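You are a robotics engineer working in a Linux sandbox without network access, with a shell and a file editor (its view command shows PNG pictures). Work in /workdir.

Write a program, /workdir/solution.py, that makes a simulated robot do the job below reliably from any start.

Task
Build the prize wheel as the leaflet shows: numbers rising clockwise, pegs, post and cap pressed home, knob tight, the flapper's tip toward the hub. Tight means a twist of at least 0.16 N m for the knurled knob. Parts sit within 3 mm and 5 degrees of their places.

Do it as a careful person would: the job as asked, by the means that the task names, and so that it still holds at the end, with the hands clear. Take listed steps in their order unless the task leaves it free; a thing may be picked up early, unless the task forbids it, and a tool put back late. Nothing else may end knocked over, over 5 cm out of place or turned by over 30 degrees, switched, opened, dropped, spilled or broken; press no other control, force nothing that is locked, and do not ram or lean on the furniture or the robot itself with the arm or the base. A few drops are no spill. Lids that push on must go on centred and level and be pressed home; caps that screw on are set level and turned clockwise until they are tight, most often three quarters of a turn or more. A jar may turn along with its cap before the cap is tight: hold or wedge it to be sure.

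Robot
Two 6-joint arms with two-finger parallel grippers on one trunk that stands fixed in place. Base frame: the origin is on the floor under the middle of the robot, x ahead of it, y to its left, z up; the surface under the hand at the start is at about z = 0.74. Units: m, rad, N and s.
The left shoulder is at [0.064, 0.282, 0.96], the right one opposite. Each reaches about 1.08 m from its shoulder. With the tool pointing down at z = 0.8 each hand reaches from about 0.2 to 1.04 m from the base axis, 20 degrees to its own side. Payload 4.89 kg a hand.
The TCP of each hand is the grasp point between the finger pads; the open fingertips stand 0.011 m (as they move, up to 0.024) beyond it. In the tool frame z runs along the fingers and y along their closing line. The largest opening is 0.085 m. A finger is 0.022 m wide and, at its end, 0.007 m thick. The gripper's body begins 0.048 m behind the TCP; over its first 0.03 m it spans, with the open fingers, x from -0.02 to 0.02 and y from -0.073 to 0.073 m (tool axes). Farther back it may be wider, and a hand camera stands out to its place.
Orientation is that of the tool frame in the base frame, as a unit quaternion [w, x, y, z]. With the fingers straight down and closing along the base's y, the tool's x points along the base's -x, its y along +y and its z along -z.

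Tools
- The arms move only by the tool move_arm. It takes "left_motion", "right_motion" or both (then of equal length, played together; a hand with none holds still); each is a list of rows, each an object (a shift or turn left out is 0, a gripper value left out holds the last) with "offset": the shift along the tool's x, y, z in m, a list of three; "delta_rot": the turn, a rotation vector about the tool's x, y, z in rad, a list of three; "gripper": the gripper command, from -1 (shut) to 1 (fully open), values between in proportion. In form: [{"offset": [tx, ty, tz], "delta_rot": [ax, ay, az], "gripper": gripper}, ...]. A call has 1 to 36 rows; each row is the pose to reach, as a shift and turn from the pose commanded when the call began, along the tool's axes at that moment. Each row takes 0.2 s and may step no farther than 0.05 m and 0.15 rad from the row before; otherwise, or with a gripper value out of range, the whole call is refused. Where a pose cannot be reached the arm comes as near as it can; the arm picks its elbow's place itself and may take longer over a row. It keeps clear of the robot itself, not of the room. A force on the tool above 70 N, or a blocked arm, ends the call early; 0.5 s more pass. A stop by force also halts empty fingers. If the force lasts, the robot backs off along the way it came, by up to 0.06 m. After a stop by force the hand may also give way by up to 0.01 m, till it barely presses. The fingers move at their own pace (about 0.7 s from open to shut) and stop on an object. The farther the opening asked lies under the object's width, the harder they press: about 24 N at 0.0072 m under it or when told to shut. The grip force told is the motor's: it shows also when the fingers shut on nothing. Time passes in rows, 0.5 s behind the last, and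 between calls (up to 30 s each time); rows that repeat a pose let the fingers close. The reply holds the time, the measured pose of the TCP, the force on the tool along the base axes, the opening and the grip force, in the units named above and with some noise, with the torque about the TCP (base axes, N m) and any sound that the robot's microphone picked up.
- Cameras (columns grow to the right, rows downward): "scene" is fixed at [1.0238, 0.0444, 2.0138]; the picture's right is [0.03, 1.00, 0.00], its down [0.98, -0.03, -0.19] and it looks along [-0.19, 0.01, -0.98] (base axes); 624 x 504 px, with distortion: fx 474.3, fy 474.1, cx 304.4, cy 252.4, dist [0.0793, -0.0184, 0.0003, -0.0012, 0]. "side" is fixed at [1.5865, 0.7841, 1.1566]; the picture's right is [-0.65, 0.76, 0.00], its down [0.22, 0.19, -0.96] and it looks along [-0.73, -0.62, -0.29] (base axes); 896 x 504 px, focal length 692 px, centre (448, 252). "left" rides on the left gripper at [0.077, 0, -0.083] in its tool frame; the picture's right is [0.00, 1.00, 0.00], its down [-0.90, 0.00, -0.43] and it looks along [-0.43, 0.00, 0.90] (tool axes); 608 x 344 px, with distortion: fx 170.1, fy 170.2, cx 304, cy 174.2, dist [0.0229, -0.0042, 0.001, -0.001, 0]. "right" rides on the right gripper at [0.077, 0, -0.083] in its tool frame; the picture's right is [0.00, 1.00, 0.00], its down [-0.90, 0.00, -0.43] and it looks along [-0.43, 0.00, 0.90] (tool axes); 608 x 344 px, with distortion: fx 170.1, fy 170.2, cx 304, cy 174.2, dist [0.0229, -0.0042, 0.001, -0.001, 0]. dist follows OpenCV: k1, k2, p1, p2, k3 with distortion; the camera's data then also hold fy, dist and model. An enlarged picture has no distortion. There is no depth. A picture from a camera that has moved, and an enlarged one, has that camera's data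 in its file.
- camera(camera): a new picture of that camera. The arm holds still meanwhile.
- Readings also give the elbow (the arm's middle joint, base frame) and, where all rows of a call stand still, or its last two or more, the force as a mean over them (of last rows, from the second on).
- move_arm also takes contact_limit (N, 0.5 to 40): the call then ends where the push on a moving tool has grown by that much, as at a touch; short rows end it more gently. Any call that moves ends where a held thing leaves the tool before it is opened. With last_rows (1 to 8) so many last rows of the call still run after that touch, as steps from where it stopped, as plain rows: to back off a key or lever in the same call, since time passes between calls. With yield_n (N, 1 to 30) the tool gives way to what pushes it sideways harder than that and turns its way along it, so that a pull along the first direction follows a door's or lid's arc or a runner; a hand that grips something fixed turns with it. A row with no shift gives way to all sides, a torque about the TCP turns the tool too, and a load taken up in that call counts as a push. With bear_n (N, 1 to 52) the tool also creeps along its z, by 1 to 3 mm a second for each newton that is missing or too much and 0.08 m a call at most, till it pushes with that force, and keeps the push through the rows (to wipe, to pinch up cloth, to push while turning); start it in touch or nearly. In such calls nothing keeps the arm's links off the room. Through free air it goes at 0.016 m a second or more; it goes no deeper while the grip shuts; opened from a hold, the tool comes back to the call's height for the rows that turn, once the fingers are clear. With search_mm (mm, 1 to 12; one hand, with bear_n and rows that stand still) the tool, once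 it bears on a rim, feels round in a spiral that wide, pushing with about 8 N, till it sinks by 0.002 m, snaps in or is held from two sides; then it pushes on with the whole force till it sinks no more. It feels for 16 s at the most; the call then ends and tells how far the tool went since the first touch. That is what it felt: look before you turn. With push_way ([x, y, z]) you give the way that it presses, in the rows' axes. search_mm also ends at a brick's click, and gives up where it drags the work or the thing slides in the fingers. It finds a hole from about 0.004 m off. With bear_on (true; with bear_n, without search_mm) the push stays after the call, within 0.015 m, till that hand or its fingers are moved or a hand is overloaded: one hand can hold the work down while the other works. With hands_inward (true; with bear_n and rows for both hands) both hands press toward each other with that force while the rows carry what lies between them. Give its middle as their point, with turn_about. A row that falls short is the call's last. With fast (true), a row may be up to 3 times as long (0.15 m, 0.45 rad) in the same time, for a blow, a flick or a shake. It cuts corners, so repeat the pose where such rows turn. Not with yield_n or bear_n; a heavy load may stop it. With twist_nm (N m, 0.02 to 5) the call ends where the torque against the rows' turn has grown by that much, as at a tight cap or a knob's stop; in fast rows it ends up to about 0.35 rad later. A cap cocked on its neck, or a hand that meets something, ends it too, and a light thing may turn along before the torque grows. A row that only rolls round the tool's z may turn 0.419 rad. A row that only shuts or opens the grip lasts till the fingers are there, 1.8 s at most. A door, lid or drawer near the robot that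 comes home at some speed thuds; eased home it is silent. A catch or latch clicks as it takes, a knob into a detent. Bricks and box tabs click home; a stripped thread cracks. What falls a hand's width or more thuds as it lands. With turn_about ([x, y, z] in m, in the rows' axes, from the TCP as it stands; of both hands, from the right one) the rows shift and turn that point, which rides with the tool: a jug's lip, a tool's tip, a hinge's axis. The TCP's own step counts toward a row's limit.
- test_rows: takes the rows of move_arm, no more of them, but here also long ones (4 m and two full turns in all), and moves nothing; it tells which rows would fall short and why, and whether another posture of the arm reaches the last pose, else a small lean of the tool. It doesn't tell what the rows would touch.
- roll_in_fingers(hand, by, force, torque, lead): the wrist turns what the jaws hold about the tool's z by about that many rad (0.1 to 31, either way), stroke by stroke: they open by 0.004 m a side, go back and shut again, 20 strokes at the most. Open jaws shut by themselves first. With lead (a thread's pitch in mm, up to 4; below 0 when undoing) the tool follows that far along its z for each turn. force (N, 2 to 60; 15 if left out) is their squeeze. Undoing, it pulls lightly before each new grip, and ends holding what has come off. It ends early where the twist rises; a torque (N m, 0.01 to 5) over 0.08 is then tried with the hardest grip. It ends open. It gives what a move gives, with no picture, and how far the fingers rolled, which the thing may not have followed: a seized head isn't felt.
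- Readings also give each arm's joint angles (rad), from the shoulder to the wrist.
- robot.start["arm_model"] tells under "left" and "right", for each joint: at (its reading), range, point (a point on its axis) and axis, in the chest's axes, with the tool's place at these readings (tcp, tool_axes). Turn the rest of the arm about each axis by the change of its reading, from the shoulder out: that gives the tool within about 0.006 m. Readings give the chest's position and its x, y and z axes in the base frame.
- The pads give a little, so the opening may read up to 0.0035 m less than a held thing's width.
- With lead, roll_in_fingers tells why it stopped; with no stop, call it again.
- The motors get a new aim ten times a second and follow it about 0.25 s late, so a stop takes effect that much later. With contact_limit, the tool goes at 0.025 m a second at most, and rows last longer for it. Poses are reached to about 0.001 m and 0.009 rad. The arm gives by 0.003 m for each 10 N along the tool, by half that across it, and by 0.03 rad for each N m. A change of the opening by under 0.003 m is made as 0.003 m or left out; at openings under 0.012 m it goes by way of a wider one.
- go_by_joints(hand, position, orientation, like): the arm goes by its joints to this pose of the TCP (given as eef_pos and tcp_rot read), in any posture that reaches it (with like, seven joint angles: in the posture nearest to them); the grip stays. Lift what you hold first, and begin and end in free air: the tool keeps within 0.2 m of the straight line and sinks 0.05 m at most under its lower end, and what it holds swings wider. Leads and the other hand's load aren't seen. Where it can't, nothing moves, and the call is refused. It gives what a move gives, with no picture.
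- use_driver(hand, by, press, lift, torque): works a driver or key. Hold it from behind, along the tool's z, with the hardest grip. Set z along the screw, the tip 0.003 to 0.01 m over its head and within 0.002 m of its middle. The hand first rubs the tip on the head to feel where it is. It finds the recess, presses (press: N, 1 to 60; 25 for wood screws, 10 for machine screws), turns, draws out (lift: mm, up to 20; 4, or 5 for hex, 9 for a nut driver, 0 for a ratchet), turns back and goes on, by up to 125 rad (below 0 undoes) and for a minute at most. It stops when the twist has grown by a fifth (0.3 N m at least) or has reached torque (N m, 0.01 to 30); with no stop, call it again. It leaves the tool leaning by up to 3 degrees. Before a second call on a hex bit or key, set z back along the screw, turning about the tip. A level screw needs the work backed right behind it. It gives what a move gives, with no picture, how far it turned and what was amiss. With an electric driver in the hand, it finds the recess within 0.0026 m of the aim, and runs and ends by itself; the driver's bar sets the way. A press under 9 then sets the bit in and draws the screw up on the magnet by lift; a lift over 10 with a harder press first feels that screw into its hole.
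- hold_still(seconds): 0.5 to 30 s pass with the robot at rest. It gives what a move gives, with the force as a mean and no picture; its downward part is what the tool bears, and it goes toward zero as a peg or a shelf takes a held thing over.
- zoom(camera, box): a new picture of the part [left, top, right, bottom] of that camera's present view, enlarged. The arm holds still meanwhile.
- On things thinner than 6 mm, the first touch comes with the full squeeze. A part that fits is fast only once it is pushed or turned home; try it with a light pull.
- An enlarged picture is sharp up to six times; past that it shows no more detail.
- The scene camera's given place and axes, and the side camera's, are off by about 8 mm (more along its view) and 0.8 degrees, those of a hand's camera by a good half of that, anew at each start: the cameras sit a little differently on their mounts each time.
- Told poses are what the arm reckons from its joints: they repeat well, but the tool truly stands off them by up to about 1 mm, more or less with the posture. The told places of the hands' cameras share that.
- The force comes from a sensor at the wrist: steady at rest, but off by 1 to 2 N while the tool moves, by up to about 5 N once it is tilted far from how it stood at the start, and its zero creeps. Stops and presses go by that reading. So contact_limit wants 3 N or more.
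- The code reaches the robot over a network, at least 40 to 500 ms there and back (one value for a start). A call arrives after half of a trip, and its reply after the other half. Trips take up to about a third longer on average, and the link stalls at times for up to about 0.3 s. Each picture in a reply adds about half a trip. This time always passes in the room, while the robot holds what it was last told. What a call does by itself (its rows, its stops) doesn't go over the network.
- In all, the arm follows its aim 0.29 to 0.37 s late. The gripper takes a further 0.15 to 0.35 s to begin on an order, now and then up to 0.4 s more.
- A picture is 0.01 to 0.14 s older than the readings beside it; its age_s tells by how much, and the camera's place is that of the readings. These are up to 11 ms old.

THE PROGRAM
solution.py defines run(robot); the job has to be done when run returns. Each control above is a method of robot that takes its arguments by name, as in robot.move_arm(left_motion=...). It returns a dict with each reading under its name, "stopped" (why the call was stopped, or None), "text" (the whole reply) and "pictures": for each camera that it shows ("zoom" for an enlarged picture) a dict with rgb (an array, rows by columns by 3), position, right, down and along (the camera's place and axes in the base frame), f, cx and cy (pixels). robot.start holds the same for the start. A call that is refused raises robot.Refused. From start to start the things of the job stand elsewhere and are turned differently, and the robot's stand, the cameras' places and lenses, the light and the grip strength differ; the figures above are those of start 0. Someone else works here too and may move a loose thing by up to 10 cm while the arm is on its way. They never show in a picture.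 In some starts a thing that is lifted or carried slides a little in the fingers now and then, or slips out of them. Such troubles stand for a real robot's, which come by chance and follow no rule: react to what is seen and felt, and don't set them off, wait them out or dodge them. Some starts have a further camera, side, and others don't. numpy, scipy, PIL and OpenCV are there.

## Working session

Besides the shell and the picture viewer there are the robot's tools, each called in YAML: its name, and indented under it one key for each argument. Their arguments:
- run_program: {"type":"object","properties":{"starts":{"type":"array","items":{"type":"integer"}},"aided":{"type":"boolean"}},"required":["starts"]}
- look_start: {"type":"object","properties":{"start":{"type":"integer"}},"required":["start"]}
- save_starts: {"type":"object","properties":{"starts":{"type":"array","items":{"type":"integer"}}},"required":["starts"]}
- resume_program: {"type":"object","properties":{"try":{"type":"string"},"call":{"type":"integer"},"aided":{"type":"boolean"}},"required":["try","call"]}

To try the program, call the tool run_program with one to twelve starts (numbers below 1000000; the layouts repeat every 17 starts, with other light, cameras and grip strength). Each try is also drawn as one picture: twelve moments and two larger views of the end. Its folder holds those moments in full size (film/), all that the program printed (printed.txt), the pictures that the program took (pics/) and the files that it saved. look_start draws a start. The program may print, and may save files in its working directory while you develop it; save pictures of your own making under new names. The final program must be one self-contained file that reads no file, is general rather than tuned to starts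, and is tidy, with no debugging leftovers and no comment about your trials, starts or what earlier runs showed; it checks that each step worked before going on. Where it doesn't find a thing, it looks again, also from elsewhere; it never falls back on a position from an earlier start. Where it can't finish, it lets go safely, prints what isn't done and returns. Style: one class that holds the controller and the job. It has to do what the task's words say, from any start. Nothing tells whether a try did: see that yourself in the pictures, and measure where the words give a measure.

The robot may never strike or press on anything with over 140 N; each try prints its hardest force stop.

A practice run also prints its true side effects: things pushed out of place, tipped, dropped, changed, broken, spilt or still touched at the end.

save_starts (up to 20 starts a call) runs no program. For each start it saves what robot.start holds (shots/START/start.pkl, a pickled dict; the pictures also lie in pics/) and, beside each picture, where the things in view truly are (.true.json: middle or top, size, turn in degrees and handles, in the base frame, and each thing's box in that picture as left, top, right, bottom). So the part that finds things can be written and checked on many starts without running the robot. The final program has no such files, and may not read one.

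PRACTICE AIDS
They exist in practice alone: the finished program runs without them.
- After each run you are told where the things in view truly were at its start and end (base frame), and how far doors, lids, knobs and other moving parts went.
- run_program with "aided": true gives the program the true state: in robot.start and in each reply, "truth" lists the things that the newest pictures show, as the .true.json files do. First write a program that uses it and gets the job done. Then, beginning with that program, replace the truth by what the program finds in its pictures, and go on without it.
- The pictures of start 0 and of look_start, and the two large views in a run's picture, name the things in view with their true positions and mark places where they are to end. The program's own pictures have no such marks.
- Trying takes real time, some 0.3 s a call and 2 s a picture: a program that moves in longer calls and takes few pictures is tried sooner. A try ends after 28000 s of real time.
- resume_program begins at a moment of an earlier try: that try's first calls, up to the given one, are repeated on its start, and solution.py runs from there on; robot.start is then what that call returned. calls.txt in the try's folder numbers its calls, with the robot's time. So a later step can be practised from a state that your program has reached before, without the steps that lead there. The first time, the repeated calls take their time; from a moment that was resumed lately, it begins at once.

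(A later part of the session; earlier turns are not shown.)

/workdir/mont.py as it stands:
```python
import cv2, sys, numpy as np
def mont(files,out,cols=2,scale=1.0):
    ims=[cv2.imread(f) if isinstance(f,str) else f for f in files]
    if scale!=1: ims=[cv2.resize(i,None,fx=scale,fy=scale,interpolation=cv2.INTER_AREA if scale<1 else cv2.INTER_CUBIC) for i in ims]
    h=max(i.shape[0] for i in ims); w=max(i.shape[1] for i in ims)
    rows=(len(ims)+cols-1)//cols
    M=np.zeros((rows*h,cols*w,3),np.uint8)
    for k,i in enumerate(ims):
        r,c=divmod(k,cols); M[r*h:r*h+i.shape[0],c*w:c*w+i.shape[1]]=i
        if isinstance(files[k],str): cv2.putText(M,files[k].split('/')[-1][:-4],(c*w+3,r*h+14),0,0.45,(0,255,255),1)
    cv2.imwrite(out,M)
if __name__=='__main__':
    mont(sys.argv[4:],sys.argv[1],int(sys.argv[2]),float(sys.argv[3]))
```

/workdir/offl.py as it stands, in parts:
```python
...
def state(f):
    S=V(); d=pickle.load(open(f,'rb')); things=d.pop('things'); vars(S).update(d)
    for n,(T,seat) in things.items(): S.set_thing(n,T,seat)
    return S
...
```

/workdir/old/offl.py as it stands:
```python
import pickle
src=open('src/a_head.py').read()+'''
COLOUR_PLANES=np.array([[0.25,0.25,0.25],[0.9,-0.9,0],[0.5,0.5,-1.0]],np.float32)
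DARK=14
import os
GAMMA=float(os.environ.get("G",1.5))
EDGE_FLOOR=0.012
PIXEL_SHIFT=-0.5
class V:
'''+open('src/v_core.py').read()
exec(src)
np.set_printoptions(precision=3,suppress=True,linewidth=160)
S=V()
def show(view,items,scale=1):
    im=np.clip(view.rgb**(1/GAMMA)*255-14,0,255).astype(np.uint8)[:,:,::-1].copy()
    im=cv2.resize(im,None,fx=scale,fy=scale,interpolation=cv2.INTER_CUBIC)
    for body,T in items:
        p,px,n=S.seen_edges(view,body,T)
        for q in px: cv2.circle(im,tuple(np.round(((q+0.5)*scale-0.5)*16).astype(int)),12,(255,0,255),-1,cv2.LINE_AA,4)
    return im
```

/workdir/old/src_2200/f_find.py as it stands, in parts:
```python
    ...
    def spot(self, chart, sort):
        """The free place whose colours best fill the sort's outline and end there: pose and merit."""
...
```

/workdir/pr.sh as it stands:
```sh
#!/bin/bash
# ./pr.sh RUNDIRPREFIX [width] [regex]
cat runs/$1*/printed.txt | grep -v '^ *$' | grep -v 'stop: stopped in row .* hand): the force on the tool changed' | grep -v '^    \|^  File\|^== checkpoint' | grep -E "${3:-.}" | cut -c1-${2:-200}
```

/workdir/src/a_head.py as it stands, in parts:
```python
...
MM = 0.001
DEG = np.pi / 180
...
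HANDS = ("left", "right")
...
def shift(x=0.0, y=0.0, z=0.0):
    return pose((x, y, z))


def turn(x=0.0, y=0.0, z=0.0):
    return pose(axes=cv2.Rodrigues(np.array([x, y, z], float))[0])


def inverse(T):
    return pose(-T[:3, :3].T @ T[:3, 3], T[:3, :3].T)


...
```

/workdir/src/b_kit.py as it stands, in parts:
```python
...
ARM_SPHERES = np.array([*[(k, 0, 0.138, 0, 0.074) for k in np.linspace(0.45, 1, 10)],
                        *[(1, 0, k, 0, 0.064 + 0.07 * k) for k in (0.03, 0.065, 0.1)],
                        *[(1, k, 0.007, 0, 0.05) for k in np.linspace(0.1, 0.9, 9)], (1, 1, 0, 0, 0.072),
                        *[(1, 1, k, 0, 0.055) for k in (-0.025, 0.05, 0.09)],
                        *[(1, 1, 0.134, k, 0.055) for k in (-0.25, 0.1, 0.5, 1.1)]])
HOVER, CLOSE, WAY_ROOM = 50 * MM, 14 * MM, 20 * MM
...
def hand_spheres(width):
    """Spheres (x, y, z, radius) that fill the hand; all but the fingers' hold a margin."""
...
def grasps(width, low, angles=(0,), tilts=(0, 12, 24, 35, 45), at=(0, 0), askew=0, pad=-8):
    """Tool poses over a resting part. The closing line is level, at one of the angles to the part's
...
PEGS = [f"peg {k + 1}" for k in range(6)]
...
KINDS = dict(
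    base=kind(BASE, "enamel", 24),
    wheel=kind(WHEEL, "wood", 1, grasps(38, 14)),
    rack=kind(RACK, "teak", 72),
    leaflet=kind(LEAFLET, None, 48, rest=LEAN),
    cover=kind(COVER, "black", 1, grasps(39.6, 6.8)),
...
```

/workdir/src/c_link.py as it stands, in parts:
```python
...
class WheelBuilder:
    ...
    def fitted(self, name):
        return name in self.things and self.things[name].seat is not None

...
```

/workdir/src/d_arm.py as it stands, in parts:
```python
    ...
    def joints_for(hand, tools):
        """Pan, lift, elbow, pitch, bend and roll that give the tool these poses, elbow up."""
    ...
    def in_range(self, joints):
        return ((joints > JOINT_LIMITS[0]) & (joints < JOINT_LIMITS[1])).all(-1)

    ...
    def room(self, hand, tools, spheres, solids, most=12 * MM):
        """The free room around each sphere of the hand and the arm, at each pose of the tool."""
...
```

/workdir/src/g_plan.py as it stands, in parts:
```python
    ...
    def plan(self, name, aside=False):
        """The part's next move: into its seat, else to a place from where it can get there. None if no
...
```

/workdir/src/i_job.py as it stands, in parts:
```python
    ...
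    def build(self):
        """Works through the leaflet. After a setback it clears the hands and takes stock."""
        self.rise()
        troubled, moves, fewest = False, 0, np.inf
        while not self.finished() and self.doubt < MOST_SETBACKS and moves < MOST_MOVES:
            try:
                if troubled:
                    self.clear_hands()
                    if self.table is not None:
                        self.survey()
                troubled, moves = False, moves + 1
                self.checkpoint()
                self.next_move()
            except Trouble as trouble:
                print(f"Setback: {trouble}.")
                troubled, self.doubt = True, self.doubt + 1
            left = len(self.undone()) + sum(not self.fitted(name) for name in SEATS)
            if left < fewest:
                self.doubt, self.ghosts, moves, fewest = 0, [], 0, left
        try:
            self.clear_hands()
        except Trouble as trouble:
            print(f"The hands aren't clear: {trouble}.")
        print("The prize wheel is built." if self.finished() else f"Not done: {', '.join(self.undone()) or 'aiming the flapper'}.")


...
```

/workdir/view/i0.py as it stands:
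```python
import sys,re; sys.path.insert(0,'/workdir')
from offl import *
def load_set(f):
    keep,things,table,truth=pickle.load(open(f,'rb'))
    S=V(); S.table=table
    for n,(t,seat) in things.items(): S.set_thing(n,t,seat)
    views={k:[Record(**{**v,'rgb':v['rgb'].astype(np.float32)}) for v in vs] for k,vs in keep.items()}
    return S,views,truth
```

run_program:
  starts: [111,128,60,43]

```text
start 111: the program ran to its end; ended at 169 s after 88 calls; force stops 0; side effects: none; picture: runs/038_start111/film.png
truly, at the start (base frame, m): thrust bearing middle [0.991, -0.019, 0.745], turned -81.0 degrees; wooden wheel middle [0.918, -0.498, 0.752], turned -18.0 degrees; red segment middle [0.826, 0.111, 0.746], turned -89.0 degrees; yellow segment middle [0.668, 0.29, 0.746], turned -16.0 degrees; green segment middle [0.845, 0.319, 0.746], turned 87.0 degrees; white segment middle [1.039, 0.219, 0.746], turned -9.0 degrees; blue segment middle [0.964, 0.07, 0.746], turned -172.0 degrees; orange segment middle [0.933, 0.198, 0.746], turned 106.0 degrees; hub cover middle [0.666, -0.574, 0.748], turned 56.0 degrees; red flapper middle [0.72, 0.162, 0.745], turned -40.0 degrees; brass peg middle [0.738, -0.269, 0.745], turned -112.0 degrees; brass peg middle [0.654, -0.453, 0.745], turned -113.0 degrees; brass peg middle [0.667, -0.371, 0.745], turned 85.0 degrees; brass peg middle [0.593, -0.464, 0.745], turned -94.0 degrees; brass peg middle [1.02, -0.126, 0.745], turned 44.0 degrees; brass peg middle [0.645, -0.238, 0.745], turned 133.0 degrees
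truly, at the end (base frame, m): thrust bearing middle [0.84, -0.14, 0.767], turned -66.0 degrees; wooden wheel middle [0.84, -0.139, 0.784], turned 12.0 degrees; red segment middle [0.826, 0.111, 0.746], turned -89.0 degrees; yellow segment middle [0.668, 0.29, 0.746], turned -16.0 degrees; green segment middle [0.845, 0.319, 0.746], turned 87.0 degrees; white segment middle [1.039, 0.219, 0.746], turned -9.0 degrees; blue segment middle [0.964, 0.07, 0.746], turned -172.0 degrees; orange segment middle [0.933, 0.198, 0.746], turned 106.0 degrees; hub cover middle [0.666, -0.574, 0.748], turned 56.0 degrees; red flapper middle [0.72, 0.162, 0.745], turned -40.0 degrees; brass peg middle [0.738, -0.269, 0.745], turned -112.0 degrees; brass peg middle [0.654, -0.453, 0.745], turned -113.0 degrees; brass peg middle [0.667, -0.371, 0.745], turned 85.0 degrees; brass peg middle [0.593, -0.464, 0.745], turned -94.0 degrees; brass peg middle [0.729, -0.473, 0.745], turned -59.0 degrees; brass peg middle [0.645, -0.238, 0.745], turned 133.0 degrees
[73 143s] locate wheel 0.9556 (917.5 -499.9 -0.1 h11.4 t0.0) v007
[75 146s] at grasp [ 0.19  0.72 -0.02 -0.52 -3.97 -3.04] [-0.2  0.   0.1]
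[76 148s] grip 0.0381 0.038 [-0.5 -0.3  0.7]
[80 155s] load wheel 1 (838.6 -140.7 91.5 h15.7 t0.4) v008 [ 0.1  -0.04 -0.1   1.56  1.7  -0.29]
   stop: stopped in row 3 (right hand): the force on the tool changed by as much as was asked; the commanded pose now l
[81 159s] down wheel 0.4248 [-0.4 -0.1  3.1] [ 0.92 -0.35  0.42 -0.21 -4.74  4.58]
[88 168s] locate wheel 0.9566 (839.6 -141.1 31.6 h102.1 t0.0) v009
== checkpoint 88 real 156
real 156 s, 88 calls

start 128: the program ran to its end; ended at 179 s after 94 calls; force stops 0; side effects: none; picture: runs/038_start128/film.png
truly, at the start (base frame, m): thrust bearing middle [0.991, -0.019, 0.745], turned -81.0 degrees; wooden wheel middle [0.918, -0.498, 0.752], turned -18.0 degrees; red segment middle [0.826, 0.111, 0.746], turned -89.0 degrees; yellow segment middle [0.668, 0.29, 0.746], turned -16.0 degrees; green segment middle [0.845, 0.319, 0.746], turned 87.0 degrees; white segment middle [1.039, 0.219, 0.746], turned -9.0 degrees; blue segment middle [0.964, 0.07, 0.746], turned -172.0 degrees; orange segment middle [0.933, 0.198, 0.746], turned 106.0 degrees; hub cover middle [0.666, -0.574, 0.748], turned 56.0 degrees; red flapper middle [0.72, 0.162, 0.745], turned -40.0 degrees; brass peg middle [0.738, -0.269, 0.745], turned -112.0 degrees; brass peg middle [0.654, -0.453, 0.745], turned -113.0 degrees; brass peg middle [0.667, -0.371, 0.745], turned 85.0 degrees; brass peg middle [0.593, -0.464, 0.745], turned -94.0 degrees; brass peg middle [1.02, -0.126, 0.745], turned 44.0 degrees; brass peg middle [0.645, -0.238, 0.745], turned 133.0 degrees
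truly, at the end (base frame, m): thrust bearing middle [0.841, -0.14, 0.767], turned -66.0 degrees; wooden wheel middle [0.84, -0.14, 0.784], turned 12.0 degrees; red segment middle [0.826, 0.111, 0.746], turned -89.0 degrees; yellow segment middle [0.668, 0.29, 0.746], turned -16.0 degrees; green segment middle [0.845, 0.319, 0.746], turned 87.0 degrees; white segment middle [1.039, 0.219, 0.746], turned -9.0 degrees; blue segment middle [0.964, 0.07, 0.746], turned -172.0 degrees; orange segment middle [0.933, 0.198, 0.746], turned 106.0 degrees; hub cover middle [0.666, -0.574, 0.748], turned 56.0 degrees; red flapper middle [0.72, 0.162, 0.745], turned -40.0 degrees; brass peg middle [0.738, -0.269, 0.745], turned -112.0 degrees; brass peg middle [0.654, -0.453, 0.745], turned -113.0 degrees; brass peg middle [0.667, -0.371, 0.745], turned 85.0 degrees; brass peg middle [0.593, -0.464, 0.745], turned -94.0 degrees; brass peg middle [0.733, -0.47, 0.745], turned -59.0 degrees; brass peg middle [0.645, -0.238, 0.745], turned 133.0 degrees
orce on the tool changed by as much as was asked; the commanded pose now l
[85 159s] down wheel 39.25 [0.3 1.  1.3] [-0.14  0.38 39.25  1.48  0.78 -3.25]
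   stop: stopped in row 6 (right hand): it sank and bears again, or is held from two sides; the commanded pose is now t
   stop: stopped in row 2 (right hand): the force on the tool changed by as much as was asked; the commanded pose now l
[88 172s] searched wheel -0.5268 [0.7 0.8 2.4] [ -0.84  -1.22  -0.55   5.29 -12.88  -0.96]
[94 179s] locate wheel 0.9412 (839.8 -141.3 31.9 h101.4 t0.0) v010
== checkpoint 94 real 174
real 174 s, 94 calls

start 60: the program ran to its end; ended at 165 s after 109 calls; force stops 0; side effects: none; picture: runs/038_start60/film.png
truly, at the start (base frame, m): thrust bearing middle [0.991, -0.019, 0.745], turned -81.0 degrees; wooden wheel middle [0.918, -0.498, 0.752], turned -18.0 degrees; red segment middle [0.826, 0.111, 0.746], turned -89.0 degrees; yellow segment middle [0.668, 0.29, 0.746], turned -16.0 degrees; green segment middle [0.845, 0.319, 0.746], turned 87.0 degrees; white segment middle [1.039, 0.219, 0.746], turned -9.0 degrees; blue segment middle [0.964, 0.07, 0.746], turned -172.0 degrees; orange segment middle [0.933, 0.198, 0.746], turned 106.0 degrees; hub cover middle [0.666, -0.574, 0.748], turned 56.0 degrees; red flapper middle [0.72, 0.162, 0.745], turned -40.0 degrees; brass peg middle [0.738, -0.269, 0.745], turned -112.0 degrees; brass peg middle [0.654, -0.453, 0.745], turned -113.0 degrees; brass peg middle [0.667, -0.371, 0.745], turned 85.0 degrees; brass peg middle [0.593, -0.464, 0.745], turned -94.0 degrees; brass peg middle [1.02, -0.126, 0.745], turned 44.0 degrees; brass peg middle [0.645, -0.238, 0.745], turned 133.0 degrees
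truly, at the end (base frame, m): thrust bearing middle [0.84, -0.14, 0.767], turned -81.0 degrees; wooden wheel middle [0.839, -0.14, 0.784], turned 30.0 degrees; red segment middle [0.826, 0.111, 0.746], turned -89.0 degrees; yellow segment middle [0.668, 0.29, 0.746], turned -16.0 degrees; green segment middle [0.845, 0.319, 0.746], turned 87.0 degrees; white segment middle [1.039, 0.219, 0.746], turned -9.0 degrees; blue segment middle [0.964, 0.07, 0.746], turned -172.0 degrees; orange segment middle [0.933, 0.198, 0.746], turned 106.0 degrees; hub cover middle [0.666, -0.574, 0.748], turned 56.0 degrees; red flapper middle [0.72, 0.162, 0.745], turned -40.0 degrees; brass peg middle [0.738, -0.269, 0.745], turned -112.0 degrees; brass peg middle [0.654, -0.453, 0.745], turned -113.0 degrees; brass peg middle [0.667, -0.371, 0.745], turned 85.0 degrees; brass peg middle [0.593, -0.464, 0.745], turned -94.0 degrees; brass peg middle [0.726, -0.432, 0.745], turned 119.0 degrees; brass peg middle [0.645, -0.238, 0.745], turned 133.0 degrees
5 145s] locate wheel 1 (918.4 -498.7 -0.1 h12.0 t0.0) v009
[97 147s] at grasp [ 0.84 -0.66  0.27 -4.38  0.9   6.62] [0.4 0.  0.3]
[98 149s] grip 0.0372 0.038 [-0.5  0.6  1.5]
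[102 155s] load wheel 0.9758 (839.5 -141.8 92.4 h74.9 t0.3) v010 [ 0.5   0.25  0.37  1.07 -1.52  0.13]
   stop: stopped in row 3 (right hand): the force on the tool changed by as much as was asked; the commanded pose now l
[103 159s] down wheel -0.1248 [ 0.2 -0.3  2.1] [-0.14  0.7  -0.12  0.5   0.76  4.63]
[109 165s] locate wheel 0.9468 (840.0 -139.8 31.7 h60.9 t0.0) v011
== checkpoint 109 real 174
real 174 s, 109 calls

start 43: the program ran to its end; ended at 185 s after 103 calls; force stops 0; side effects: none; picture: runs/038_start43/film.png
truly, at the start (base frame, m): thrust bearing middle [0.991, -0.019, 0.745], turned -81.0 degrees; wooden wheel middle [0.918, -0.498, 0.752], turned -18.0 degrees; red segment middle [0.826, 0.111, 0.746], turned -89.0 degrees; yellow segment middle [0.668, 0.29, 0.746], turned -16.0 degrees; green segment middle [0.845, 0.319, 0.746], turned 87.0 degrees; white segment middle [1.039, 0.219, 0.746], turned -9.0 degrees; blue segment middle [0.964, 0.07, 0.746], turned -172.0 degrees; orange segment middle [0.933, 0.198, 0.746], turned 106.0 degrees; hub cover middle [0.666, -0.574, 0.748], turned 56.0 degrees; red flapper middle [0.72, 0.162, 0.745], turned -40.0 degrees; brass peg middle [0.738, -0.269, 0.745], turned -112.0 degrees; brass peg middle [0.654, -0.453, 0.745], turned -113.0 degrees; brass peg middle [0.667, -0.371, 0.745], turned 85.0 degrees; brass peg middle [0.593, -0.464, 0.745], turned -94.0 degrees; brass peg middle [1.02, -0.126, 0.745], turned 44.0 degrees; brass peg middle [0.645, -0.238, 0.745], turned 133.0 degrees
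truly, at the end (base frame, m): thrust bearing middle [0.84, -0.14, 0.767], turned -66.0 degrees; wooden wheel middle [0.84, -0.14, 0.784], turned -3.0 degrees; red segment middle [0.826, 0.111, 0.746], turned -89.0 degrees; yellow segment middle [0.668, 0.29, 0.746], turned -16.0 degrees; green segment middle [0.845, 0.319, 0.746], turned 87.0 degrees; white segment middle [1.039, 0.219, 0.746], turned -9.0 degrees; blue segment middle [0.964, 0.07, 0.746], turned -172.0 degrees; orange segment middle [0.933, 0.198, 0.746], turned 106.0 degrees; hub cover middle [0.666, -0.574, 0.748], turned 56.0 degrees; red flapper middle [0.72, 0.162, 0.745], turned -40.0 degrees; brass peg middle [0.738, -0.269, 0.745], turned -112.0 degrees; brass peg middle [0.654, -0.453, 0.745], turned -113.0 degrees; brass peg middle [0.667, -0.371, 0.745], turned 85.0 degrees; brass peg middle [0.593, -0.464, 0.745], turned -94.0 degrees; brass peg middle [1.058, -0.225, 0.745], turned 146.0 degrees; brass peg middle [0.645, -0.238, 0.745], turned 133.0 degrees
s] locate wheel 0.975 (917.9 -497.4 -0.1 h11.5 t0.0) v010
[90 162s] at grasp [ 0.2  -0.4   1.    1.85  0.77  0.49] [-0.6 -0.6  0.1]
[91 164s] grip 0.0381 0.038 [-1.2  0.2  0.5]
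[95 171s] load wheel 0.9593 (839.3 -140.3 91.9 h59.8 t0.2) v011 [ 0.19  0.26  0.09 -1.54  0.25 -0.29]
   stop: stopped in row 3 (right hand): the force on the tool changed by as much as was asked; the commanded pose now l
[96 176s] down wheel -0.3881 [-0.2  0.5  3.1] [ 0.22  0.14 -0.39 -3.28 -0.46  3.17]
[103 184s] locate wheel 0.9397 (839.8 -139.3 31.8 h86.7 t0.0) v012
== checkpoint 103 real 181
real 181 s, 103 calls
```

```bash
cd /workdir && for s in 111 128 60 43; do echo "--- $s"; ./pr.sh 038_start$s 190 'plan|Setback|at grasp|grip |DROP|laid|locate peg|work|down|leaflet'; done
```

```text
--- 111
[44 69s] plan bearing left  tilt -35 w48 cost 1.1 turn 0 
[48 91s] at grasp [ 0.22  0.09 -0.06  2.45 -2.89  3.78] [-0.3  0.4 -0.3]
[49 93s] grip 0.0477 0.048 [ 0.5  0.  -0.1]
[55 105s] down bearing -0.1741 [-0.6  0.8  1. ] [-0.2  -0.01 -0.17 -1.04  0.39 -4.18]
[59 108s] plan peg 2 right rough tilt -40 w6 cost 4.2 turn 0 [ 0.71 -0.48]
[62 121s] locate peg 2 0.8111 (1006.0 -140.2 4.7 h42.7 t90.0) v006
[64 125s] at grasp [-0.21 -0.34 -0.22 -2.35  0.86 -3.1 ] [0.2 0.1 0.4]
[66 128s] grip 0.0059 0.006 [0.2 0.6 2.3]
[69 136s] laid peg 2 -0.2446
[71 139s] plan wheel right  tilt 0 w38 cost 0.0 turn 0 
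[75 146s] at grasp [ 0.19  0.72 -0.02 -0.52 -3.97 -3.04] [-0.2  0.   0.1]
[76 148s] grip 0.0381 0.038 [-0.5 -0.3  0.7]
[81 159s] down wheel 0.4248 [-0.4 -0.1  3.1] [ 0.92 -0.35  0.42 -0.21 -4.74  4.58]
--- 128
[42 64s] plan bearing left  tilt -35 w48 cost 1.1 turn 0 
[46 85s] at grasp [ 0.01  0.2   0.49  4.07 -2.14 -0.7 ] [ 0.1 -0.6  0. ]
[47 87s] grip 0.0476 0.048 [ 0.1 -0.6 -0.1]
[53 98s] down bearing -0.3053 [-0.1  0.6  2. ] [ 0.22 -0.09 -0.31  0.82 -0.9  -1.28]
[57 101s] plan peg 1 right rough tilt -40 w6 cost 4.2 turn 0 [ 0.71 -0.48]
[60 113s] locate peg 1 0.8783 (1005.5 -139.3 4.8 h43.1 t90.0) v006
[62 117s] at grasp [ 0.64  0.03 -1.16  4.16 -0.54 -3.84] [ 0.6 -0.5 -0.2]
[64 120s] grip 0.0059 0.006 [ 0.5 -0.3  2.4]
[67 128s] laid peg 1 -0.007679
[69 131s] plan wheel right  tilt 0 w38 cost 0.0 turn 0 
[73 138s] at grasp [-0.19  0.22  0.3  -4.22 -1.46  1.19] [ 0.2 -0.2  0.3]
[74 140s] grip 0.0381 0.038 [0.2 0.  0.3]
[79 150s] down wheel 24.48 [-3.  -2.4  0.2] [-0.94 -0.75 24.48 -3.52  1.77 -3.17]
[85 159s] down wheel 39.25 [0.3 1.  1.3] [-0.14  0.38 39.25  1.48  0.78 -3.25]
--- 60
[43 57s] plan bearing left  tilt -35 w48 cost 1.0 turn 0 
[47 73s] at grasp [-0.25 -0.19  0.76  3.16 -2.05  0.74] [-0.2 -0.1  0.1]
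[48 75s] grip 0.0471 0.048 [-0.3 -0.4  0.3]
[54 85s] down bearing -0.5833 [ 0.  -0.1  1.8] [ 0.64 -0.11 -0.59 -2.82  0.29 -7.02]
[58 88s] plan peg 1 right rough tilt -40 w6 cost 4.6 turn 0 [ 0.71 -0.44]
[61 99s] locate peg 1 0.95 (1008.4 -137.7 5.0 h43.8 t90.0) v006
[63 101s] at grasp [-0.17 -0.31  0.54 -0.61  6.22 -4.75] [0.  0.4 0.7]
[65 104s] grip 0.0061 0.006 [-1.3  0.8  3.5]
[70 113s] laid peg 1 -0.5124
[72 116s] plan wheel right  tilt 0 w38 cost 0.0 turn 0 
[76 122s] at grasp [-0.14 -0.26  0.22  0.    0.   -5.02] [-0.1  0.2 -0.3]
[77 124s] grip 0.038 0.038 [ 0.   0.3 -0.8]
[78 125s] DROP wheel (919.0 -498.1 50.1 h-15.0 t0.3)
Setback: the wheel slipped out of the fingers.
[82 132s] work base 0.942 (840.7 -140.0 -0.0 h90.2 t0.0)
[83 132s] locate leaflet 0.9816 (612.0 -121.4 -0.0 h0.3 t61.0) v008
[93 132s] plan wheel right  tilt 0 w38 cost 0.1 turn 0 
[97 147s] at grasp [ 0.84 -0.66  0.27 -4.38  0.9   6.62] [0.4 0.  0.3]
[98 149s] grip 0.0372 0.038 [-0.5  0.6  1.5]
[103 159s] down wheel -0.1248 [ 0.2 -0.3  2.1] [-0.14  0.7  -0.12  0.5   0.76  4.63]
--- 43
[44 68s] plan bearing left  tilt -35 w48 cost 1.1 turn 0 
[48 90s] at grasp [-0.03  0.1  -0.64  2.3  -1.41 -1.26] [ 0.2 -0.3  0. ]
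[49 92s] grip 0.0475 0.048 [ 0.  -0.4  0.3]
[55 101s] down bearing 49.07 [-0.2 -0.5  0.2] [-0.01 -0.52 49.08  4.32 -0.83  2.2 ]
[60 110s] down bearing -0.03349 [0.5 0.5 1.7] [ 0.44 -0.5  -0.08 -3.32 -8.3   2.41]
[64 114s] plan peg 1 right rough tilt -40 w6 cost 4.3 turn 0 [ 0.71 -0.48]
[67 126s] locate peg 1 0.928 (1006.0 -137.3 4.8 h43.3 t90.0) v008
[69 130s] at grasp [-0.83  0.01 -0.41 -6.61 -5.17 -3.85] [0.3 0.4 0.1]
[71 133s] grip 0 0.006 [ 0.2 -0.5  1.3]
Setback: the fingers missed the peg 1.
[75 142s] work base 0.9367 (839.5 -139.1 -0.0 h90.1 t0.0)
[76 142s] locate leaflet 0.7682 (611.5 -117.7 -0.0 h-0.1 t61.0) v009
[86 142s] plan wheel right  tilt 0 w38 cost 0.1 turn 0 
[90 162s] at grasp [ 0.2  -0.4   1.    1.85  0.77  0.49] [-0.6 -0.6  0.1]
[91 164s] grip 0.0381 0.038 [-1.2  0.2  0.5]
[96 176s] down wheel -0.3881 [-0.2  0.5  3.1] [ 0.22  0.14 -0.39 -3.28 -0.46  3.17]
```

View /workdir/runs/038_start43/film.png

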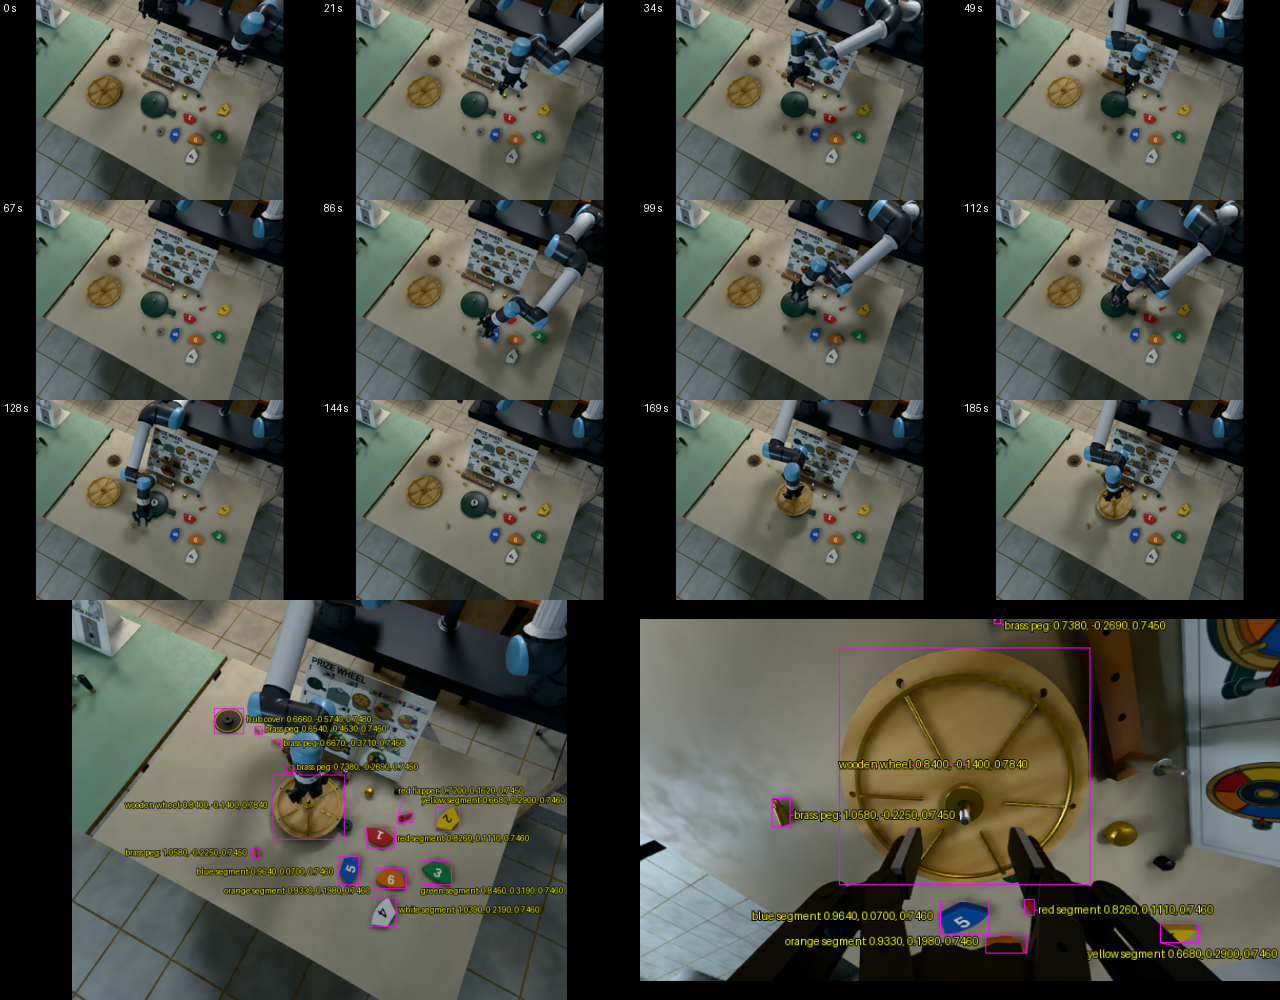

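```bash
cd /workdir && ls runs/038_start43 runs/038_start43/film; sed -n '62,76p' runs/038_start43/calls.txt | cut -c1-260; ./pr.sh 038_start43 200 | sed -n '/plan peg/,/plan wheel/p'
```

```text
runs/038_start43:
calls.txt
film
film.png
pics
printed.txt
solution.py
state0001.pkl
state0064.pkl
state0086.pkl
state0103.pkl
v001_locate_bearing.jpg
v001_locate_bearing.pkl
v002_locate_base.jpg
v002_locate_base.pkl
v003_load_bearing.jpg
v003_load_bearing.pkl
v004_locate_base.jpg
v004_locate_base.pkl
v005_load_bearing.jpg
v005_load_bearing.pkl
v006_locate_base.jpg
v006_locate_base.pkl
v007_inspect_bearing.jpg
v007_inspect_bearing.pkl
v008_locate_peg1.jpg
v008_locate_peg1.pkl
v009_locate_leaflet.jpg
v009_locate_leaflet.pkl
v010_locate_wheel.jpg
v010_locate_wheel.pkl
v011_load_wheel.jpg
v011_load_wheel.pkl
v012_locate_wheel.jpg
v012_locate_wheel.pkl

runs/038_start43/film:
00_0s.png
01_21s.png
02_34s.png
03_49s.png
04_67s.png
05_86s.png
06_99s.png
07_112s.png
08_128s.png
09_144s.png
10_169s.png
11_185s.png
62 113.8 s move_arm
63 114.0 s zoom
64 114.5 s zoom
65 120.9 s move_arm
66 126.3 s move_arm
67 126.5 s zoom
68 128.2 s move_arm
69 129.9 s move_arm
70 131.2 s move_arm
71 133.0 s move_arm
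72 134.8 s move_arm
73 137.4 s move_arm
74 142.5 s move_arm
75 142.8 s zoom
76 143.2 s zoom
[64 114s] plan peg 1 right rough tilt -40 w6 cost 4.3 turn 0 [ 0.71 -0.48]
[67 126s] locate peg 1 0.928 (1006.0 -137.3 4.8 h43.3 t90.0) v008
[69 130s] at grasp [-0.83  0.01 -0.41 -6.61 -5.17 -3.85] [0.3 0.4 0.1]
[71 133s] grip 0 0.006 [ 0.2 -0.5  1.3]
Setback: the fingers missed the peg 1.
[75 142s] work base 0.9367 (839.5 -139.1 -0.0 h90.1 t0.0)
[76 142s] locate leaflet 0.7682 (611.5 -117.7 -0.0 h-0.1 t61.0) v009
[86 142s] plan wheel right  tilt 0 w38 cost 0.1 turn 0 
```

```bash
cd /workdir && python3 mont.py /tmp/m.png 2 1 runs/038_start43/v008_locate_peg1.jpg runs/038_start43/film/08_128s.png runs/038_start43/film/09_144s.png runs/038_start111/v006*.jpg; ls runs/038_start43/pics | tail -30
```

```text
090_zoom.json
090_zoom.png
091_zoom.json
091_zoom.png
092_scene.json
092_scene.png
093_zoom.json
093_zoom.png
094_zoom.json
094_zoom.png
095_zoom.json
095_zoom.png
096_zoom.json
096_zoom.png
097_zoom.json
097_zoom.png
098_zoom.json
098_zoom.png
099_zoom.json
099_zoom.png
100_zoom.json
100_zoom.png
101_zoom.json
101_zoom.png
104_zoom.json
104_zoom.png
112_zoom.json
112_zoom.png
121_zoom.json
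121_zoom.png
```

View /tmp/m.png

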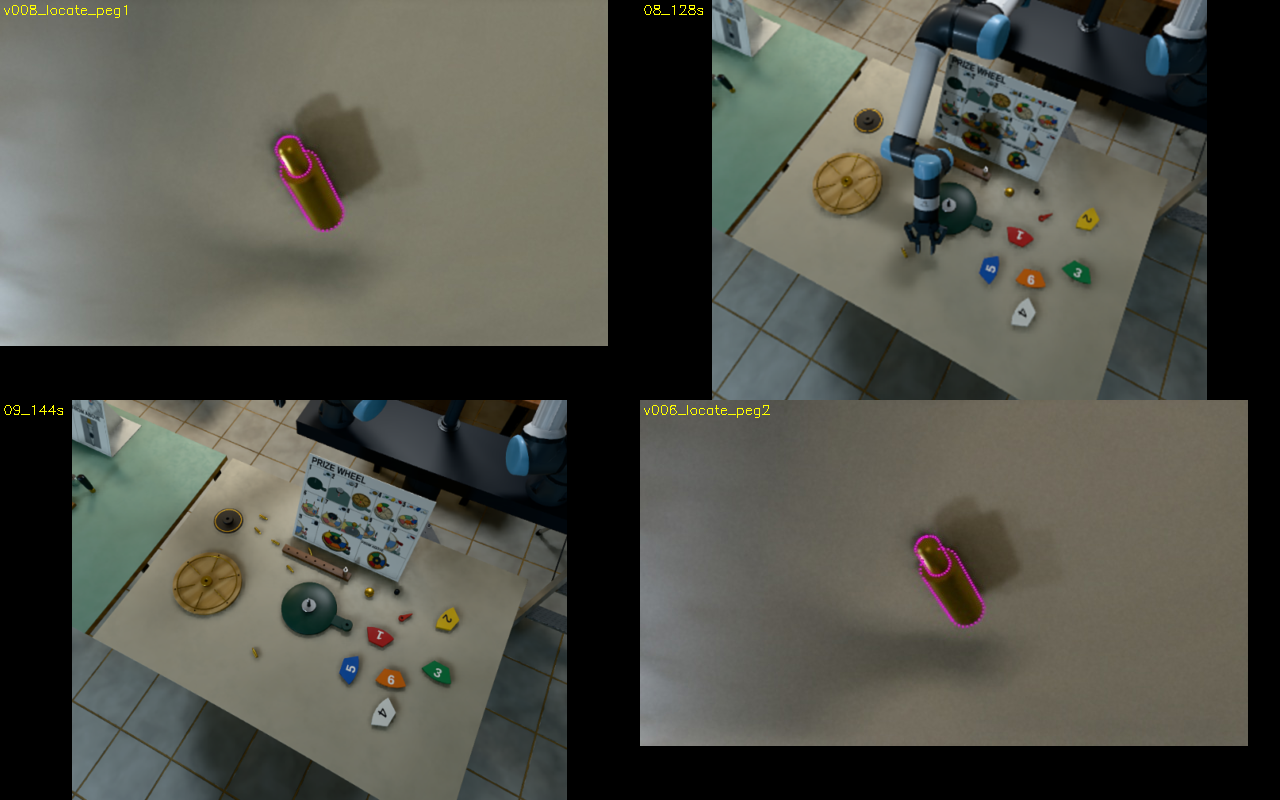

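```bash
cd /workdir && cat offl.py | head -60; cat > view/l2.py <<'EOF'
from i0 import *
import sys
S=state(sys.argv[1])
for n in PEGS:
    if n in S.things and not S.fitted(n):
        T=S.things[n].T; m=S.plan(n)
        print(n,T[:3,3].round(3),round(np.arctan2(T[1,2],T[0,2])/DEG),m and (m.hand,round(m.cost,1),m.hold.rough,round(m.hold.tilt/DEG),m.hold.width,hasattr(m,'place')))
EOF
python3 view/l2.py runs/038_start43/state0103.pkl
```

```text
import pickle,time,sys,glob
from mont import mont
exec(''.join(open(f).read() for f in sorted(glob.glob('/workdir/src/[a-y]_*.py'))))
class V(WheelBuilder):
    def __init__(self): self.things={}; self.notes=[]; self.held=None; self.doubt=0; self.table=None; self.chance=np.random.default_rng(0)
    def note(self,*a): self.notes.append(a)
np.set_printoptions(precision=3,suppress=True,linewidth=160)
def to8(im): return np.clip(np.maximum(im,0)**(1/GAMMA)*255-14,0,255).astype(np.uint8)[:,:,::-1].copy()
def replay(f):
    keep,name,T,things,held,tools=pickle.load(open(f,'rb'))
    v=Record(**keep); v.rgb=v.rgb.astype(np.float32)
    S=V()
    for n,(t,seat) in things.items(): S.set_thing(n,t,seat)
    S.held=held and Record(**held); S.tools=tools
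    return S,v,name,T
def draw(S,v,body,T,im=None,col=(255,0,255)):
    if im is None: im=to8(v.rgb)
    for p in S.seen_edges(v,body,T)[1]: cv2.circle(im,(int(p[0]*16),int(p[1]*16)),10,col,-1,cv2.LINE_AA,4)
    return im
def state(f):
    S=V(); d=pickle.load(open(f,'rb')); things=d.pop('things'); vars(S).update(d)
    for n,(T,seat) in things.items(): S.set_thing(n,T,seat)
    return S
def put(S,hand,T):
    S.reading[hand+'_eef_pos']=T[:3,3]; S.reading[hand+'_tcp_rot']=np.roll(Rotation.from_matrix(T[:3,:3]).as_quat(),1)
import json,os
def overviews(run):
    """[(camera, [pictures])] of each overview that a run took"""
    fs=sorted(glob.glob(f'runs/{run}/pics/*.json'),key=lambda f:int(os.path.basename(f).split('_')[0])); out=[]
    for k,f in enumerate(fs):
        n,c=os.path.basename(f)[:-5].split('_')
        if int(n)>0 and c!='zoom': out.append((c,fs[k:k+10]))
    return out
def views_of(S,cam,fs):
    vs=[]
    for f in fs:
        d=json.load(open(f)); d['rgb']=cv2.imread(f[:-5]+'.png')[:,:,::-1]
        v=S.view_of(d); v.pose=v.told@S.trim[cam]
        if cam=='scene': v.arms=[x for h in HANDS for x in placed(HAND,PARKED[h])]
        else: v.arms=placed(fingers(OPEN),v.told@inverse(S.mount[cam]))
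        vs.append(v)
    return vs
def chart_image(S,chart,z=2):
    im=np.clip(np.exp(chart.tones@np.linalg.inv(TONE_PLANES).T)*150,0,255).astype(np.uint8)[:,:,::-1].copy()
    im=cv2.resize(im,None,fx=z,fy=z,interpolation=cv2.INTER_CUBIC); eye=chart.views[0].pose[:3,3]
    for n,th in S.things.items():
        p,_=outline_of(KINDS[n].body,carry(inverse(th.T),eye)); p=carry(th.T,p); r=p-eye
        q=(eye[:2]+r[:,:2]*(eye[2]-CHART_LEVEL)/-r[:,2:]-CHART_CORNER)/CELL*z+0.5
        for a in q[::2]: cv2.circle(im,(int(a[1]*16),int(a[0]*16)),10,(255,0,255),-1,cv2.LINE_AA,4)
    return im
peg 1 [ 0.664 -0.388  0.745] 85 ('right', np.float64(0.6), False, 45, 0.01, False)
peg 2 [ 0.592 -0.445  0.745] -94 ('right', np.float64(0.3), False, 45, 0.01, False)
peg 3 [ 0.744 -0.251  0.745] -112 ('right', np.float64(0.4), False, 45, 0.01, False)
peg 4 [ 0.66  -0.434  0.745] -113 ('right', np.float64(0.4), False, 45, 0.01, False)
peg 5 [ 0.631 -0.249  0.745] 40 ('right', np.float64(3.6), True, 15, 0.01, True)
peg 6 [ 1.047 -0.24   0.745] 57 None
```

```bash
cd /workdir && cat > view/l3.py <<'EOF'
from i0 import *
import sys
S=state(sys.argv[1]); name=sys.argv[2]; x=float(sys.argv[3])
T=S.things[name].T; print(name,T[:3,3],np.arctan2(T[1,2],T[0,2])/DEG)
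rest=KINDS[name].rest; spot=T@inverse(rest)
solids=S.solids([name]); sph=hand_spheres(0.024); nh=len(sph)
small=np.r_[sph[:,3]<0.02,np.zeros(len(ARM_SPHERES),bool)]; big=np.r_[sph[:,3]>=0.02,np.zeros(len(ARM_SPHERES),bool)]; arm=~(small|big)
for hand in HANDS[::-1]:
  print(hand,'rows tilt; cols askew; cell: hand-body/arm room mm')
  asks=(-100,-90,-80,-70,-60,-45,-30,-22,-15,0,15)
  print('     ',''.join('%10d'%a for a in asks))
  for tilt in (20,30,35,40,45,50,55,60,65):
    row=''
    for ask in asks:
        h=[h for h in grasps(10,0.8,(0,180),(tilt,),(x,0),0) if h.tool[0,2]>0 and h.tool[2,0]>0][0]
        tool=spot@shift(x*MM)@turn(z=ask*DEG)@shift(-x*MM)@h.tool
        j=S.joints_for(hand,tool)
        r=S.room(hand,tool[None],sph,solids,0.05)[0]
        row+='%10s'%('%4.0f/%3.0f%s'%(r[big].min()/MM,r[arm].min()/MM,'x' if not S.in_range(j) else ' ' if S.in_range(S.joints_for(hand,shift(z=HOVER)@tool)) else 'h'))
    print('%4d '%tilt,row)
EOF
python3 view/l3.py runs/038_start43/state0103.pkl "peg 6" -16;  python3 view/l3.py runs/038_start43/state0086.pkl "peg 6" -16 | head -13
```

```text
peg 6 [ 1.047 -0.24   0.745] 56.57819731161614
right rows tilt; cols askew; cell: hand-body/arm room mm
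            -100       -90       -80       -70       -60       -45       -30       -22       -15         0        15
  20     42/-91x   40/-90x   41/-89x   41/-87x   39/-85x   42/-83x   42/-85x   42/-86x   42/-87x   42/-88x   42/-88x
  30     25/-94x   25/-95x   25/-72    25/-49    25/-36x   35/-31    33/-37    34/-45    38/-56    39/-95x   39/-90x
  35     18/-95x   18/-78    18/-56    17/-36    18/-24x   27/-20    27/-24    31/-31    36/-40    37/-73    37/-82x
  40      9/-97x    8/-73     9/-49     6/-31     9/-19x   19/-15x   22/-19    28/-25    33/-34    34/-65    34/-77x
  45     -0/-98x   -3/-71    -0/-50    -3/-31    -0/-20x   11/-16x   18/-20    24/-26    30/-34    31/-60    31/-69x
  50    -10/-99x  -12/-73   -10/-55   -12/-37   -10/-25x    4/-21x   13/-25    20/-31    27/-38    27/-60    27/-63x
  55    -20/-99x  -20/-79   -20/-66   -20/-48   -20/-39x   -4/-30x    8/-35    15/-41    23/-48    23/-58    23/-61x
  60   -29/-101x  -30/-85   -30/-73   -30/-62   -26/-55x  -10/-42x    3/-48    11/-54    13/-60    13/-59    13/-56x
  65   -29/-104x  -29/-94   -29/-81   -29/-75   -28/-63x  -14/-60x   -2/-64     3/-67     3/-65     3/-54     3/-52x
left rows tilt; cols askew; cell: hand-body/arm room mm
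            -100       -90       -80       -70       -60       -45       -30       -22       -15         0        15
  20     42/-14x   40/-12x   41/-12x   41/-12x   39/-12x   42/ -7x   42/ -3x   42/ -1x   42/  0x   42/  2x   42/  3x
  30     25/-22x   25/-16x   25/-15x   25/-16x   25/-12x   35/ -5x   33/-13x   34/-16x   38/-17x   39/-17x   39/-13x
  35     18/-26x   18/-19x   18/-17x   17/-17x   18/-12x   27/-13x   27/-23x   31/-26x   36/-27x   37/-27x   37/-22x
  40      9/-30x    8/-23x    9/-18x    6/-19x    9/-13x   19/-20x   22/-31x   28/-35x   33/-37x   34/-37x   34/-31x
  45     -0/-33x   -3/-26x   -0/-19x   -3/-20x   -0/-15x   11/-29x   18/-37x   24/-41x   30/-44x   31/-46x   31/-39x
  50    -10/-34x  -12/-29x  -10/-20x  -12/-22x  -10/-24x    4/-39x   13/-42x   20/-47x   27/-49x   27/-51x   27/-47x
  55    -20/-34x  -20/-32x  -20/-29x  -20/-41x  -20/-32x   -4/-50x    8/-53x   15/-51x   23/-54x   23/-56x   23/-53x
  60    -29/-34x  -30/-34x  -30/-36x  -30/-48x  -26/-35x  -10/-57x    3/-64x   11/-62x   13/-58x   13/-61x   13/-57x
  65    -29/-38x  -29/-39x  -29/-38x  -29/-51x  -28/-45x  -14/-60x   -2/-76x    3/-74x    3/-69x    3/-64x    3/-60x
peg 6 [ 1.047 -0.24   0.745] 56.57819731161614
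right rows tilt; cols askew; cell: hand-body/arm room mm
            -100       -90       -80       -70       -60       -45       -30       -22       -15         0        15
  20     42/-91x   42/-90x   42/-89x   42/-87x   42/-85x   42/-83x   42/-85x   42/-86x   42/-87x   42/-88x   42/-88x
  30     39/-94x   39/-95x   39/-72    39/-49    39/-36x   39/-31    39/-37    39/-45    39/-56    39/-95x   39/-90x
  35     37/-95x   37/-78    37/-56    37/-36    37/-24x   37/-20    37/-24    37/-31    37/-40    37/-73    37/-82x
  40     34/-97x   34/-73    34/-49    34/-31    34/-19x   34/-15x   34/-19    34/-25    34/-34    34/-65    34/-77x
  45     31/-98x   31/-71    31/-50    31/-31    31/-20x   31/-16x   31/-20    31/-26    31/-34    31/-60    31/-69x
  50     26/-99x   25/-73    26/-55    25/-37    27/-25x   27/-21x   27/-25    27/-31    27/-38    27/-60    27/-63x
  55     17/-99x   15/-79    15/-66    15/-48    18/-35x   23/-30x   23/-35    23/-41    23/-48    23/-58    23/-61x
  60     7/-101x    4/-85     3/-73     4/-62    10/-48x   13/-42x   13/-48    13/-54    13/-60    13/-59    13/-56x
  65    -2/-104x   -7/-94   -16/-81    -7/-75     2/-63x    3/-60x    3/-64     3/-67     3/-65     3/-54     3/-52x
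left rows tilt; cols askew; cell: hand-body/arm room mm
```

```bash
cd /workdir && for d in runs/02[2-9]_* runs/03[0-3]_*; do n=$(grep -c . $d/printed.txt 2>/dev/null); echo "$(basename $d) [$(grep -E 'Setback|Not done|is built' $d/printed.txt | sed 's/Setback: the //; s/ slipped out of the fingers./ DROP/; s/The prize wheel is built./OK/' | cut -c1-45 | head -14 | tr '\n' ';')]"; done
```

```text
022_start21 [OK;]
023_start21 [cap doesn't go home.;cap doesn't go home.;cap doesn't go home.;Not done: cap.;]
024_start21 []
025_start21 []
026_start21 []
027_start25 [OK;]
027_start26 [fingers missed the bearing.;fingers met something at the peg 1.;fingers met something at the peg 1.;fingers met something at the peg 1.;fingers met something at the peg 1.;fingers met something at the peg 1.;fingers met something at the peg 1.;fingers met something at the peg 1.;fingers met something at the peg 1.;fingers met something at the peg 1.;fingers met something at the peg 1.;Not done: bearing, wheel, segment 1, segment ;]
027_start27 [segment 5 DROP;peg 3 DROP;fingers missed the peg 4.;peg 2 doesn't go home.;OK;]
027_start28 [fingers missed the bearing.;fingers met something at the knob.;right hand fell short.;fingers met something at the knob.;right hand fell short.;fingers met something at the knob.;fingers met something at the knob.;fingers met something at the knob.;fingers met something at the knob.;OK;]
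028_start29 [peg 6 isn't where it was.;peg 5 doesn't go home.;OK;]
028_start30 [peg 6 isn't where it was.;segment 3 DROP;peg 6 DROP;OK;]
028_start43 [peg 1 DROP;fingers missed the peg 1.;fingers missed the peg 2.;fingers missed the peg 2.;fingers missed the peg 2.;Setback: no hand can take the peg 2.;Setback: no hand can take the peg 2.;Setback: no hand can take the peg 2.;Setback: no hand can take the peg 2.;Setback: no hand can take the peg 2.;Setback: no hand can take the peg 2.;Setback: no hand can take the peg 2.;Setback: no hand can take the peg 2.;Setback: no hand can take the peg 2.;]
028_start45 [fingers missed the segment 1.;right hand fell short.;segment 1 DROP;segment 6 DROP;peg 6 DROP;peg 2 DROP;peg 4 doesn't go home.;flapper isn't where it was.;OK;]
029_start31 [fingers missed the bearing.;OK;]
029_start32 [Setback: no hand can take the peg 6.;OK;]
029_start33 [wheel isn't where it was.;segment 6 DROP;segment 6 DROP;peg 2 DROP;peg 2 DROP;OK;]
029_start60 [bearing isn't where it was.;bearing DROP;peg 2 isn't in its seat.;peg 5 has slid too far in the fingers.;Setback: no hand can take the peg 1.;Setback: no hand can take the peg 1.;Setback: no hand can take the peg 1.;Setback: no hand can take the peg 1.;Setback: no hand can take the peg 1.;Setback: no hand can take the peg 1.;Setback: no hand can take the peg 1.;Setback: no hand can take the peg 1.;Setback: no hand can take the peg 1.;Setback: no hand can take the peg 1.;]
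030_start71 []
030_start74 [segment 6 DROP;]
030_start77 []
030_start80 []
031_start77 []
032_start0 [Setback: test release.;knob isn't where it was.;Setback: test release.;Setback: test release.;post isn't where it was.;post isn't where it was.;post isn't where it was.;Setback: test release.;Setback: test release.;Setback: test release.;cap doesn't sit in the fingers as it should.;Setback: test release.;Setback: test release.;Setback: test release.;]
032_start1 [left hand fell short.;Setback: test release.;Setback: test release.;right hand fell short.;right hand fell short.;right hand fell short.;right hand fell short.;right hand fell short.;right hand fell short.;right hand fell short.;right hand fell short.;right hand fell short.;Not done: post, flapper, cap.;]
032_start2 [Setback: test release.;Setback: test release.;Setback: test release.;post isn't where it was.;Setback: no hand can take the post.;post isn't where it was.;post isn't where it was.;post isn't where it was.;post isn't where it was.;post isn't where it was.;post isn't to be seen.;Setback: no hand can take the post.;Not done: post, flapper, cap.;]
032_start3 [Setback: test release.;Setback: test release.;post DROP;Setback: test release.;post isn't where it was.;post isn't where it was.;Setback: test release.;Setback: test release.;Setback: test release.;Setback: test release.;cap doesn't sit in the fingers as it should.;Setback: test release.;Setback: test release.;OK;]
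033_start111 [fingers missed the peg 2.;fingers met something at the peg 1.;fingers met something at the peg 1.;peg 1 isn't where it was.;fingers met something at the peg 3.;peg 5 isn't where it was.;fingers met something at the peg 6.;fingers met something at the peg 6.;fingers met something at the peg 6.;fingers missed the peg 6.;Not done: wheel, segment 1, segment 2, segmen;]
033_start128 [fingers missed the peg 1.;fingers met something at the peg 5.;fingers met something at the peg 5.;fingers met something at the peg 4.;fingers met something at the peg 4.;fingers met something at the peg 4.;fingers met something at the peg 4.;fingers met something at the peg 4.;fingers met something at the peg 4.;fingers met something at the peg 4.;Not done: wheel, segment 1, segment 2, segmen;]
033_start36 [peg 4 has slid too far in the fingers.;OK;]
033_start94 [segment 3 DROP;Setback: move_arm was refused: row 1 steps fa;OK;]
```

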